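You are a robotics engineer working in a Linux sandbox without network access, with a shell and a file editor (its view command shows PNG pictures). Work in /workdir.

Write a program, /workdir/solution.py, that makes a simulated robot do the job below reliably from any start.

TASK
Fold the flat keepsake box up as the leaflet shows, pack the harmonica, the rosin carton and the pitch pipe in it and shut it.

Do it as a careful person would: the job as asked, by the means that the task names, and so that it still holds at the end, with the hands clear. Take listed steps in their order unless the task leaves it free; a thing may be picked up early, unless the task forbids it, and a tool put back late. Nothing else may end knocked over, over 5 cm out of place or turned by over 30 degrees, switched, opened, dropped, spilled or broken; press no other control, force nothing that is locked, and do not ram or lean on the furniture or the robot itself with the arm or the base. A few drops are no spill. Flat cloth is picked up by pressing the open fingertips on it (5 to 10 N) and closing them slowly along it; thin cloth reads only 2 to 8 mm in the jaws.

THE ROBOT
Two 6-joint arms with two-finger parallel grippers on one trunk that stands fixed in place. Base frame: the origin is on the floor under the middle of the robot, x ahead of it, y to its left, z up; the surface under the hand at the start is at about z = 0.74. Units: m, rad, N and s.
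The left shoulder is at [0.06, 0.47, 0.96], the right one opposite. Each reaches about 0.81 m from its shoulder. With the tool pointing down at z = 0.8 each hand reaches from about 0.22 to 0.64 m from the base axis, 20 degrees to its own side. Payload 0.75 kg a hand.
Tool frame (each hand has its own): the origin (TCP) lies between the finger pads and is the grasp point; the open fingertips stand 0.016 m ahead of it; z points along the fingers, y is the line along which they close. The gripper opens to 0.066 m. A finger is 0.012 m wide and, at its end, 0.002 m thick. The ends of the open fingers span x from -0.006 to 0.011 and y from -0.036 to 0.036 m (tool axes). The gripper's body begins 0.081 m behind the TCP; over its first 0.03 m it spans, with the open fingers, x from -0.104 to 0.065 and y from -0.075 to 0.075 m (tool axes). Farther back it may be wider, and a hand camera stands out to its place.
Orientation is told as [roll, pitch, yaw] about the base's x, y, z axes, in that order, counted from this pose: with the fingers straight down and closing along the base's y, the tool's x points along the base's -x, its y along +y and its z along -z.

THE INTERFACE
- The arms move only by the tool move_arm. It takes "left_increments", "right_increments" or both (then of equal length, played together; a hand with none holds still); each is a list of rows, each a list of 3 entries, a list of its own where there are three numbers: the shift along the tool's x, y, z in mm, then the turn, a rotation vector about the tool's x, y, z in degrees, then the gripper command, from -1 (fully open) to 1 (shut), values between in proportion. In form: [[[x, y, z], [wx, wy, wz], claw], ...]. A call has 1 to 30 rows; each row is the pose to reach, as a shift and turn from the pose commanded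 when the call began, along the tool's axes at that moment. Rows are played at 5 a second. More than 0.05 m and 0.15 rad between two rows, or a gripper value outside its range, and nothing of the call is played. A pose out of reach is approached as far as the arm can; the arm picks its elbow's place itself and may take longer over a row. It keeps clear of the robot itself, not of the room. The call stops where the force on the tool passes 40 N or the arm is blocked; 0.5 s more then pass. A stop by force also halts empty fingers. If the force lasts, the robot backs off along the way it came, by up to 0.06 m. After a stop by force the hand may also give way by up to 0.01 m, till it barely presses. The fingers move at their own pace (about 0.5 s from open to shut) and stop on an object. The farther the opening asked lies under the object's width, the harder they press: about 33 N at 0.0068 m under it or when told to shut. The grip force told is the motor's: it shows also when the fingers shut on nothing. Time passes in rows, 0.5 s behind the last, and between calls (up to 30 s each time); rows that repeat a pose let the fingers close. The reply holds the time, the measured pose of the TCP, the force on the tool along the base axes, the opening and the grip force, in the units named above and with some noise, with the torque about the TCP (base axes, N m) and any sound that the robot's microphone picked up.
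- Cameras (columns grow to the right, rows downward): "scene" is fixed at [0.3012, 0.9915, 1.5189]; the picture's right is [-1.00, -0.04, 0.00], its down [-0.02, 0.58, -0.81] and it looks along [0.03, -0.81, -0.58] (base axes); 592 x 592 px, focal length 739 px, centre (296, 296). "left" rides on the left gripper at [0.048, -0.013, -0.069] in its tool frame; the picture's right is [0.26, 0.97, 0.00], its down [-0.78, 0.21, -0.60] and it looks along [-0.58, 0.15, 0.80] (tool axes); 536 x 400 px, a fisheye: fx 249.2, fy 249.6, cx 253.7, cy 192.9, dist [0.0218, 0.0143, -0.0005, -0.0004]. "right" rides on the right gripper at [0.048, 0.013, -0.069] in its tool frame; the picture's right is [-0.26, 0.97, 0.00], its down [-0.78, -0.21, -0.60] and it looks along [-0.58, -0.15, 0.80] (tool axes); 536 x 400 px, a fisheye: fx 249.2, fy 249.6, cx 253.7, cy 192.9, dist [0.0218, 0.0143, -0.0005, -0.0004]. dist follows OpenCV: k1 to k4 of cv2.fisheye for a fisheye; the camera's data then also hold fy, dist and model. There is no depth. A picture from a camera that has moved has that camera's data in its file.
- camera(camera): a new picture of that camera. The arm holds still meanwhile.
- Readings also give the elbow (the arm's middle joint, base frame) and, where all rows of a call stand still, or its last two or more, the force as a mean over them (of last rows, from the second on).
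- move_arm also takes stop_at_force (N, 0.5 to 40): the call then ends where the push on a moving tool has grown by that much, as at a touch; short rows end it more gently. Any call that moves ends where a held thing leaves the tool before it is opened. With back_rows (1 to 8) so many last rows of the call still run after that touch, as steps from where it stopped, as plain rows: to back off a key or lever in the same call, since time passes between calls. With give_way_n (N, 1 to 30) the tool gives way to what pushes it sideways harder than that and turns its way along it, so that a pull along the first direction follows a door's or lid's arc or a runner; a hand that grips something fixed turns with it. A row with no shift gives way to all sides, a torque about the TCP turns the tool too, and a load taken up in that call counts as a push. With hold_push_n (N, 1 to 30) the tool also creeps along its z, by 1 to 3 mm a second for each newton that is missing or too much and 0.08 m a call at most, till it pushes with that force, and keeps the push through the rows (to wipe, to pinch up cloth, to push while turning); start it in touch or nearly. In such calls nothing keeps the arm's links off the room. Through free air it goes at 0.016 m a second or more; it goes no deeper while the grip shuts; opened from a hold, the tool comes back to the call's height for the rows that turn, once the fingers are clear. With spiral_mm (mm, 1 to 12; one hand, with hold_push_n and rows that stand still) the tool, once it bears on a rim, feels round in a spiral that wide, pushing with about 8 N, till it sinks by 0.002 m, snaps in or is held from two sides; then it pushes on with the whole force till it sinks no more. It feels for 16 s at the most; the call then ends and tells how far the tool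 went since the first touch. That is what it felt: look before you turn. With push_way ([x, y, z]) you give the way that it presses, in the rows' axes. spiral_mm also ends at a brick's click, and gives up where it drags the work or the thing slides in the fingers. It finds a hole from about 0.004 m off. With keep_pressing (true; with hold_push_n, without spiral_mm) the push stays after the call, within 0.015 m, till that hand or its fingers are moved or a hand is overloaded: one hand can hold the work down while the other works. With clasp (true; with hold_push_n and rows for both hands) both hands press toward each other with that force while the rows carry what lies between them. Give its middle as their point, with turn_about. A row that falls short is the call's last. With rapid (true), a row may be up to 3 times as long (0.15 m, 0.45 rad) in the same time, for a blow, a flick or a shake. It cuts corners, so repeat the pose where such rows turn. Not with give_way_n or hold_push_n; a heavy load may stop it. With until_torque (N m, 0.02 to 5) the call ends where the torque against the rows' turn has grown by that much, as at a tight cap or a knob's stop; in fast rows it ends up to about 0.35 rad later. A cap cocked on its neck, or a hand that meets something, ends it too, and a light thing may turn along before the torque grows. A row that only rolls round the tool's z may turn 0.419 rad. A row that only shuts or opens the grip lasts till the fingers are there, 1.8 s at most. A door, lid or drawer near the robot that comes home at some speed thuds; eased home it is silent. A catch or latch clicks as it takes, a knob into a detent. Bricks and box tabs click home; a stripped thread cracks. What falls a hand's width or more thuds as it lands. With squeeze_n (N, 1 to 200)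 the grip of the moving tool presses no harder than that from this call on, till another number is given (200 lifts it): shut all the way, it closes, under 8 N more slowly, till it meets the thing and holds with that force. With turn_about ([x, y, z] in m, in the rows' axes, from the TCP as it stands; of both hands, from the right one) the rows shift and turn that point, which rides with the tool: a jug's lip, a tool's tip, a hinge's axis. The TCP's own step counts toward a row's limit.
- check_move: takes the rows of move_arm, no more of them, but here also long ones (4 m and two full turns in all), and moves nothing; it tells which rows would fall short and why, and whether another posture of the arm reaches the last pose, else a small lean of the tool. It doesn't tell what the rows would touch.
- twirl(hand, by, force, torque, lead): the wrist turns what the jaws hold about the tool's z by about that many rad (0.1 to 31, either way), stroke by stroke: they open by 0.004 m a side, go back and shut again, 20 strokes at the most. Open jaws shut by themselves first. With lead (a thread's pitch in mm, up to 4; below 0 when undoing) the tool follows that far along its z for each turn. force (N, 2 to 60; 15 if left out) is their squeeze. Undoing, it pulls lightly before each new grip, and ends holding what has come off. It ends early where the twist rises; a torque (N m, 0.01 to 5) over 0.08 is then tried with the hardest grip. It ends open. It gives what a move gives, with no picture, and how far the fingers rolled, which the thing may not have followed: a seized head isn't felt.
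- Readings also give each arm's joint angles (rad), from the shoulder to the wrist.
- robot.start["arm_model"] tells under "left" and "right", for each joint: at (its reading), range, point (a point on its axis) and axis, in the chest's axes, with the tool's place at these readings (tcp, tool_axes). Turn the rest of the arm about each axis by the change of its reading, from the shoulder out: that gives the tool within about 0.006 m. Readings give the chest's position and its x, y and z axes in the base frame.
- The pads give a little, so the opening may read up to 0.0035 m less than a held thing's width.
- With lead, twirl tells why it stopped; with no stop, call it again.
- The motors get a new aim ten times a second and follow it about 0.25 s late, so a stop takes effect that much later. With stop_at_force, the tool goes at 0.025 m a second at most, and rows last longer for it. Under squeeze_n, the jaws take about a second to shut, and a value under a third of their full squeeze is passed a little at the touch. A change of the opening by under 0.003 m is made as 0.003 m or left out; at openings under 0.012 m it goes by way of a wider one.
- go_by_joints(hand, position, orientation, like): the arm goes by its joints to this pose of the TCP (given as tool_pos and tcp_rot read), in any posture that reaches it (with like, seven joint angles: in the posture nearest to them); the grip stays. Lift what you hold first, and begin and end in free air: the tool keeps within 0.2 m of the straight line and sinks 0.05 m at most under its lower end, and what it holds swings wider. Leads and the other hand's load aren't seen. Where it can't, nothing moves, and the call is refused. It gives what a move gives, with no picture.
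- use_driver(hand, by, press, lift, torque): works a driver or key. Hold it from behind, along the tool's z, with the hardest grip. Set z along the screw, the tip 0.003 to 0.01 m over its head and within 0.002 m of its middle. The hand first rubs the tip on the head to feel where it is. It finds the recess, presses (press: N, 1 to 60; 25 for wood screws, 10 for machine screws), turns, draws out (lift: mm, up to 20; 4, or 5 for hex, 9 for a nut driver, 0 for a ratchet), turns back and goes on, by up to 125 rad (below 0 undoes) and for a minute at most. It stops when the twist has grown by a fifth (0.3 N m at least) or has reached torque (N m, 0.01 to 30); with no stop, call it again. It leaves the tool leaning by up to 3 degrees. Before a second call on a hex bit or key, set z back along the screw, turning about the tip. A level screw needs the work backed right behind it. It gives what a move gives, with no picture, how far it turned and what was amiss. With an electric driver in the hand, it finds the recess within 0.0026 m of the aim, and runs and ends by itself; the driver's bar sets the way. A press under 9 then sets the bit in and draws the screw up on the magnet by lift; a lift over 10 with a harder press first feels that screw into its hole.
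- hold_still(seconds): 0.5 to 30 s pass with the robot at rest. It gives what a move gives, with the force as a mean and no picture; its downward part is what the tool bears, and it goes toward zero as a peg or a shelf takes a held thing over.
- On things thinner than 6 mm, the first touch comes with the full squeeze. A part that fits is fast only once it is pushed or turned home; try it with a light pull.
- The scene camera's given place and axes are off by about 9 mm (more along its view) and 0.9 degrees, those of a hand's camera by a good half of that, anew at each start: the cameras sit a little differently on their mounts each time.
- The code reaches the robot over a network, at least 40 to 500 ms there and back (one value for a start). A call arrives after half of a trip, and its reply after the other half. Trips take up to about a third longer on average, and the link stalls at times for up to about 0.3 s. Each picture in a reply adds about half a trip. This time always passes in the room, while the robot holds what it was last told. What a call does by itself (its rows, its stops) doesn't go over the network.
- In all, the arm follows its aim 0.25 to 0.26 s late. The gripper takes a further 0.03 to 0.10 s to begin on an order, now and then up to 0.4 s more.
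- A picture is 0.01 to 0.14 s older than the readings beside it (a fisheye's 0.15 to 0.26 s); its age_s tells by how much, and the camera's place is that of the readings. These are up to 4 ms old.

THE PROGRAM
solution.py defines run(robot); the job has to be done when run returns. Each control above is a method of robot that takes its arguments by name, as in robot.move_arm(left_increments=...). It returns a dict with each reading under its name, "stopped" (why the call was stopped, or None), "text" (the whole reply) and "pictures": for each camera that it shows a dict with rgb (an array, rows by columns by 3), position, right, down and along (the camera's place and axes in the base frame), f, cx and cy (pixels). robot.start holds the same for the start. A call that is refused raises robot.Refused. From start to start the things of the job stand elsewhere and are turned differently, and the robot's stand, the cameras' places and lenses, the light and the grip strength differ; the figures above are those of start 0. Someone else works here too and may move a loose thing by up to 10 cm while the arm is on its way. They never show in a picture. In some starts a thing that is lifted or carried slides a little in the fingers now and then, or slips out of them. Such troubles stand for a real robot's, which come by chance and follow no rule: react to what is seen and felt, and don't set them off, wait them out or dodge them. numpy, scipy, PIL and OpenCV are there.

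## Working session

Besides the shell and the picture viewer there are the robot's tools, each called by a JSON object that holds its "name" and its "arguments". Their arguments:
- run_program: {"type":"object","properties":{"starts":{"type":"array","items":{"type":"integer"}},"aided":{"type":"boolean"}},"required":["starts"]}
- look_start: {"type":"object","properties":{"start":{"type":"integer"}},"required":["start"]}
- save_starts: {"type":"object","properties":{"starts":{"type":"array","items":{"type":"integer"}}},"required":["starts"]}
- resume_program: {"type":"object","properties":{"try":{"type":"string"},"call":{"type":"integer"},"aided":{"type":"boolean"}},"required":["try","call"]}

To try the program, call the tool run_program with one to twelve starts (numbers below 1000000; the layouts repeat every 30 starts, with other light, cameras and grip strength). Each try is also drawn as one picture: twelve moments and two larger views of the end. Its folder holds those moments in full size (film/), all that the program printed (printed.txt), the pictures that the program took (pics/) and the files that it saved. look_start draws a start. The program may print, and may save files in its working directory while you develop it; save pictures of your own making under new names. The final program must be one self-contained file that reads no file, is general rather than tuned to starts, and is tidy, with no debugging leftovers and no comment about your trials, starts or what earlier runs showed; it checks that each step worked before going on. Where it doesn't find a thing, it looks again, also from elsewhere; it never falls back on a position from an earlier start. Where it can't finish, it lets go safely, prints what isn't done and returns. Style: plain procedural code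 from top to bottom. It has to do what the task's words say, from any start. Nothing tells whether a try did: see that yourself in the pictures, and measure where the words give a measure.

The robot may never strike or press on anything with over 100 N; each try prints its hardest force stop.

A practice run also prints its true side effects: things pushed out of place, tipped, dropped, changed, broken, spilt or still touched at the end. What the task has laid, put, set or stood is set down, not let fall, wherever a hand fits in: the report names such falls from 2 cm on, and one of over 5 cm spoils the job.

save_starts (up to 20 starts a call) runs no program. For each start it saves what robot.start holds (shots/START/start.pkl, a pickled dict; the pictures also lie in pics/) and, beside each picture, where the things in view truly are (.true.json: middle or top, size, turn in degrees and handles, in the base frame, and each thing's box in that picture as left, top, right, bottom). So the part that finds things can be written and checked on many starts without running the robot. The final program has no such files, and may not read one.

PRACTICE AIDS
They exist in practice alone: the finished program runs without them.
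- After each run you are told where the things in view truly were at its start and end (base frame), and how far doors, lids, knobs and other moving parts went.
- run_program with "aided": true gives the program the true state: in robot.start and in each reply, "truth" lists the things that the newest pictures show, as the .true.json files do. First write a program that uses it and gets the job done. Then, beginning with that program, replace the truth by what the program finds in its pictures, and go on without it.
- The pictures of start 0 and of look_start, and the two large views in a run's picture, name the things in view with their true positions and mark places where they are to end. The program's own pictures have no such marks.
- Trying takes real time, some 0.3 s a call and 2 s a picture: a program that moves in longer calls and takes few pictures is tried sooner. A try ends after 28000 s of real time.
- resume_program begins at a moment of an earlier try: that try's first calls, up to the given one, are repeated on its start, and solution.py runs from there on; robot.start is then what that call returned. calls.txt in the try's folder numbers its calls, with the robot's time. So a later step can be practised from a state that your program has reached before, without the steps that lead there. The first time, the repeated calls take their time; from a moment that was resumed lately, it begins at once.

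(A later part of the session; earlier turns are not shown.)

View /workdir/v/a.png

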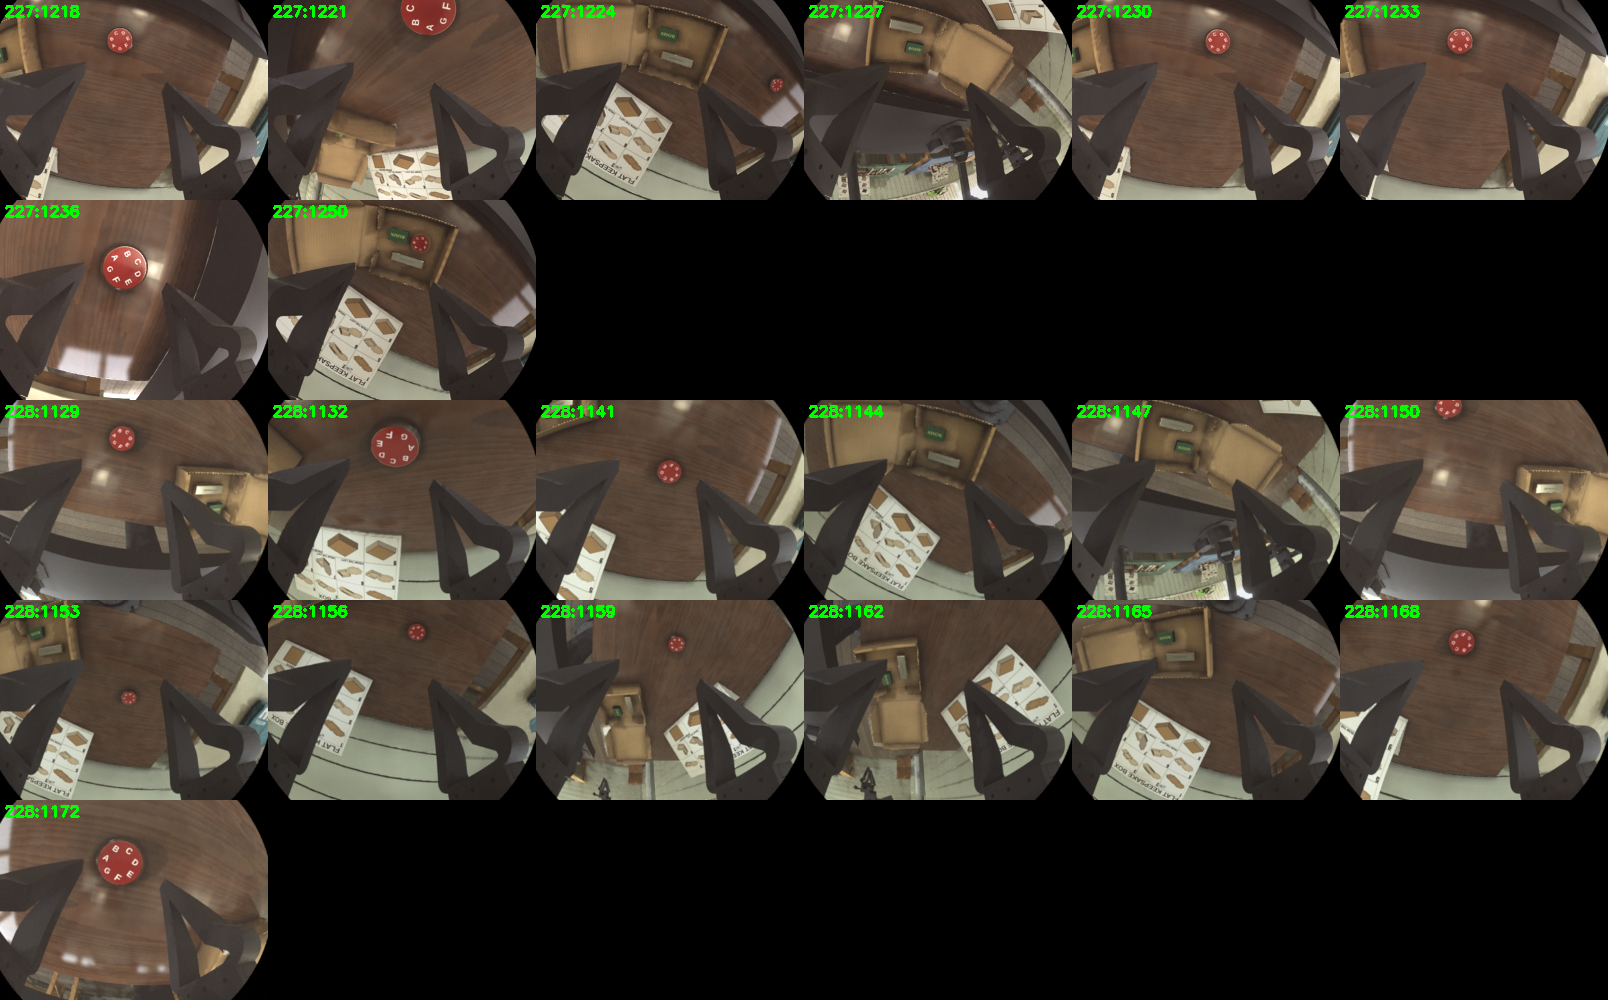

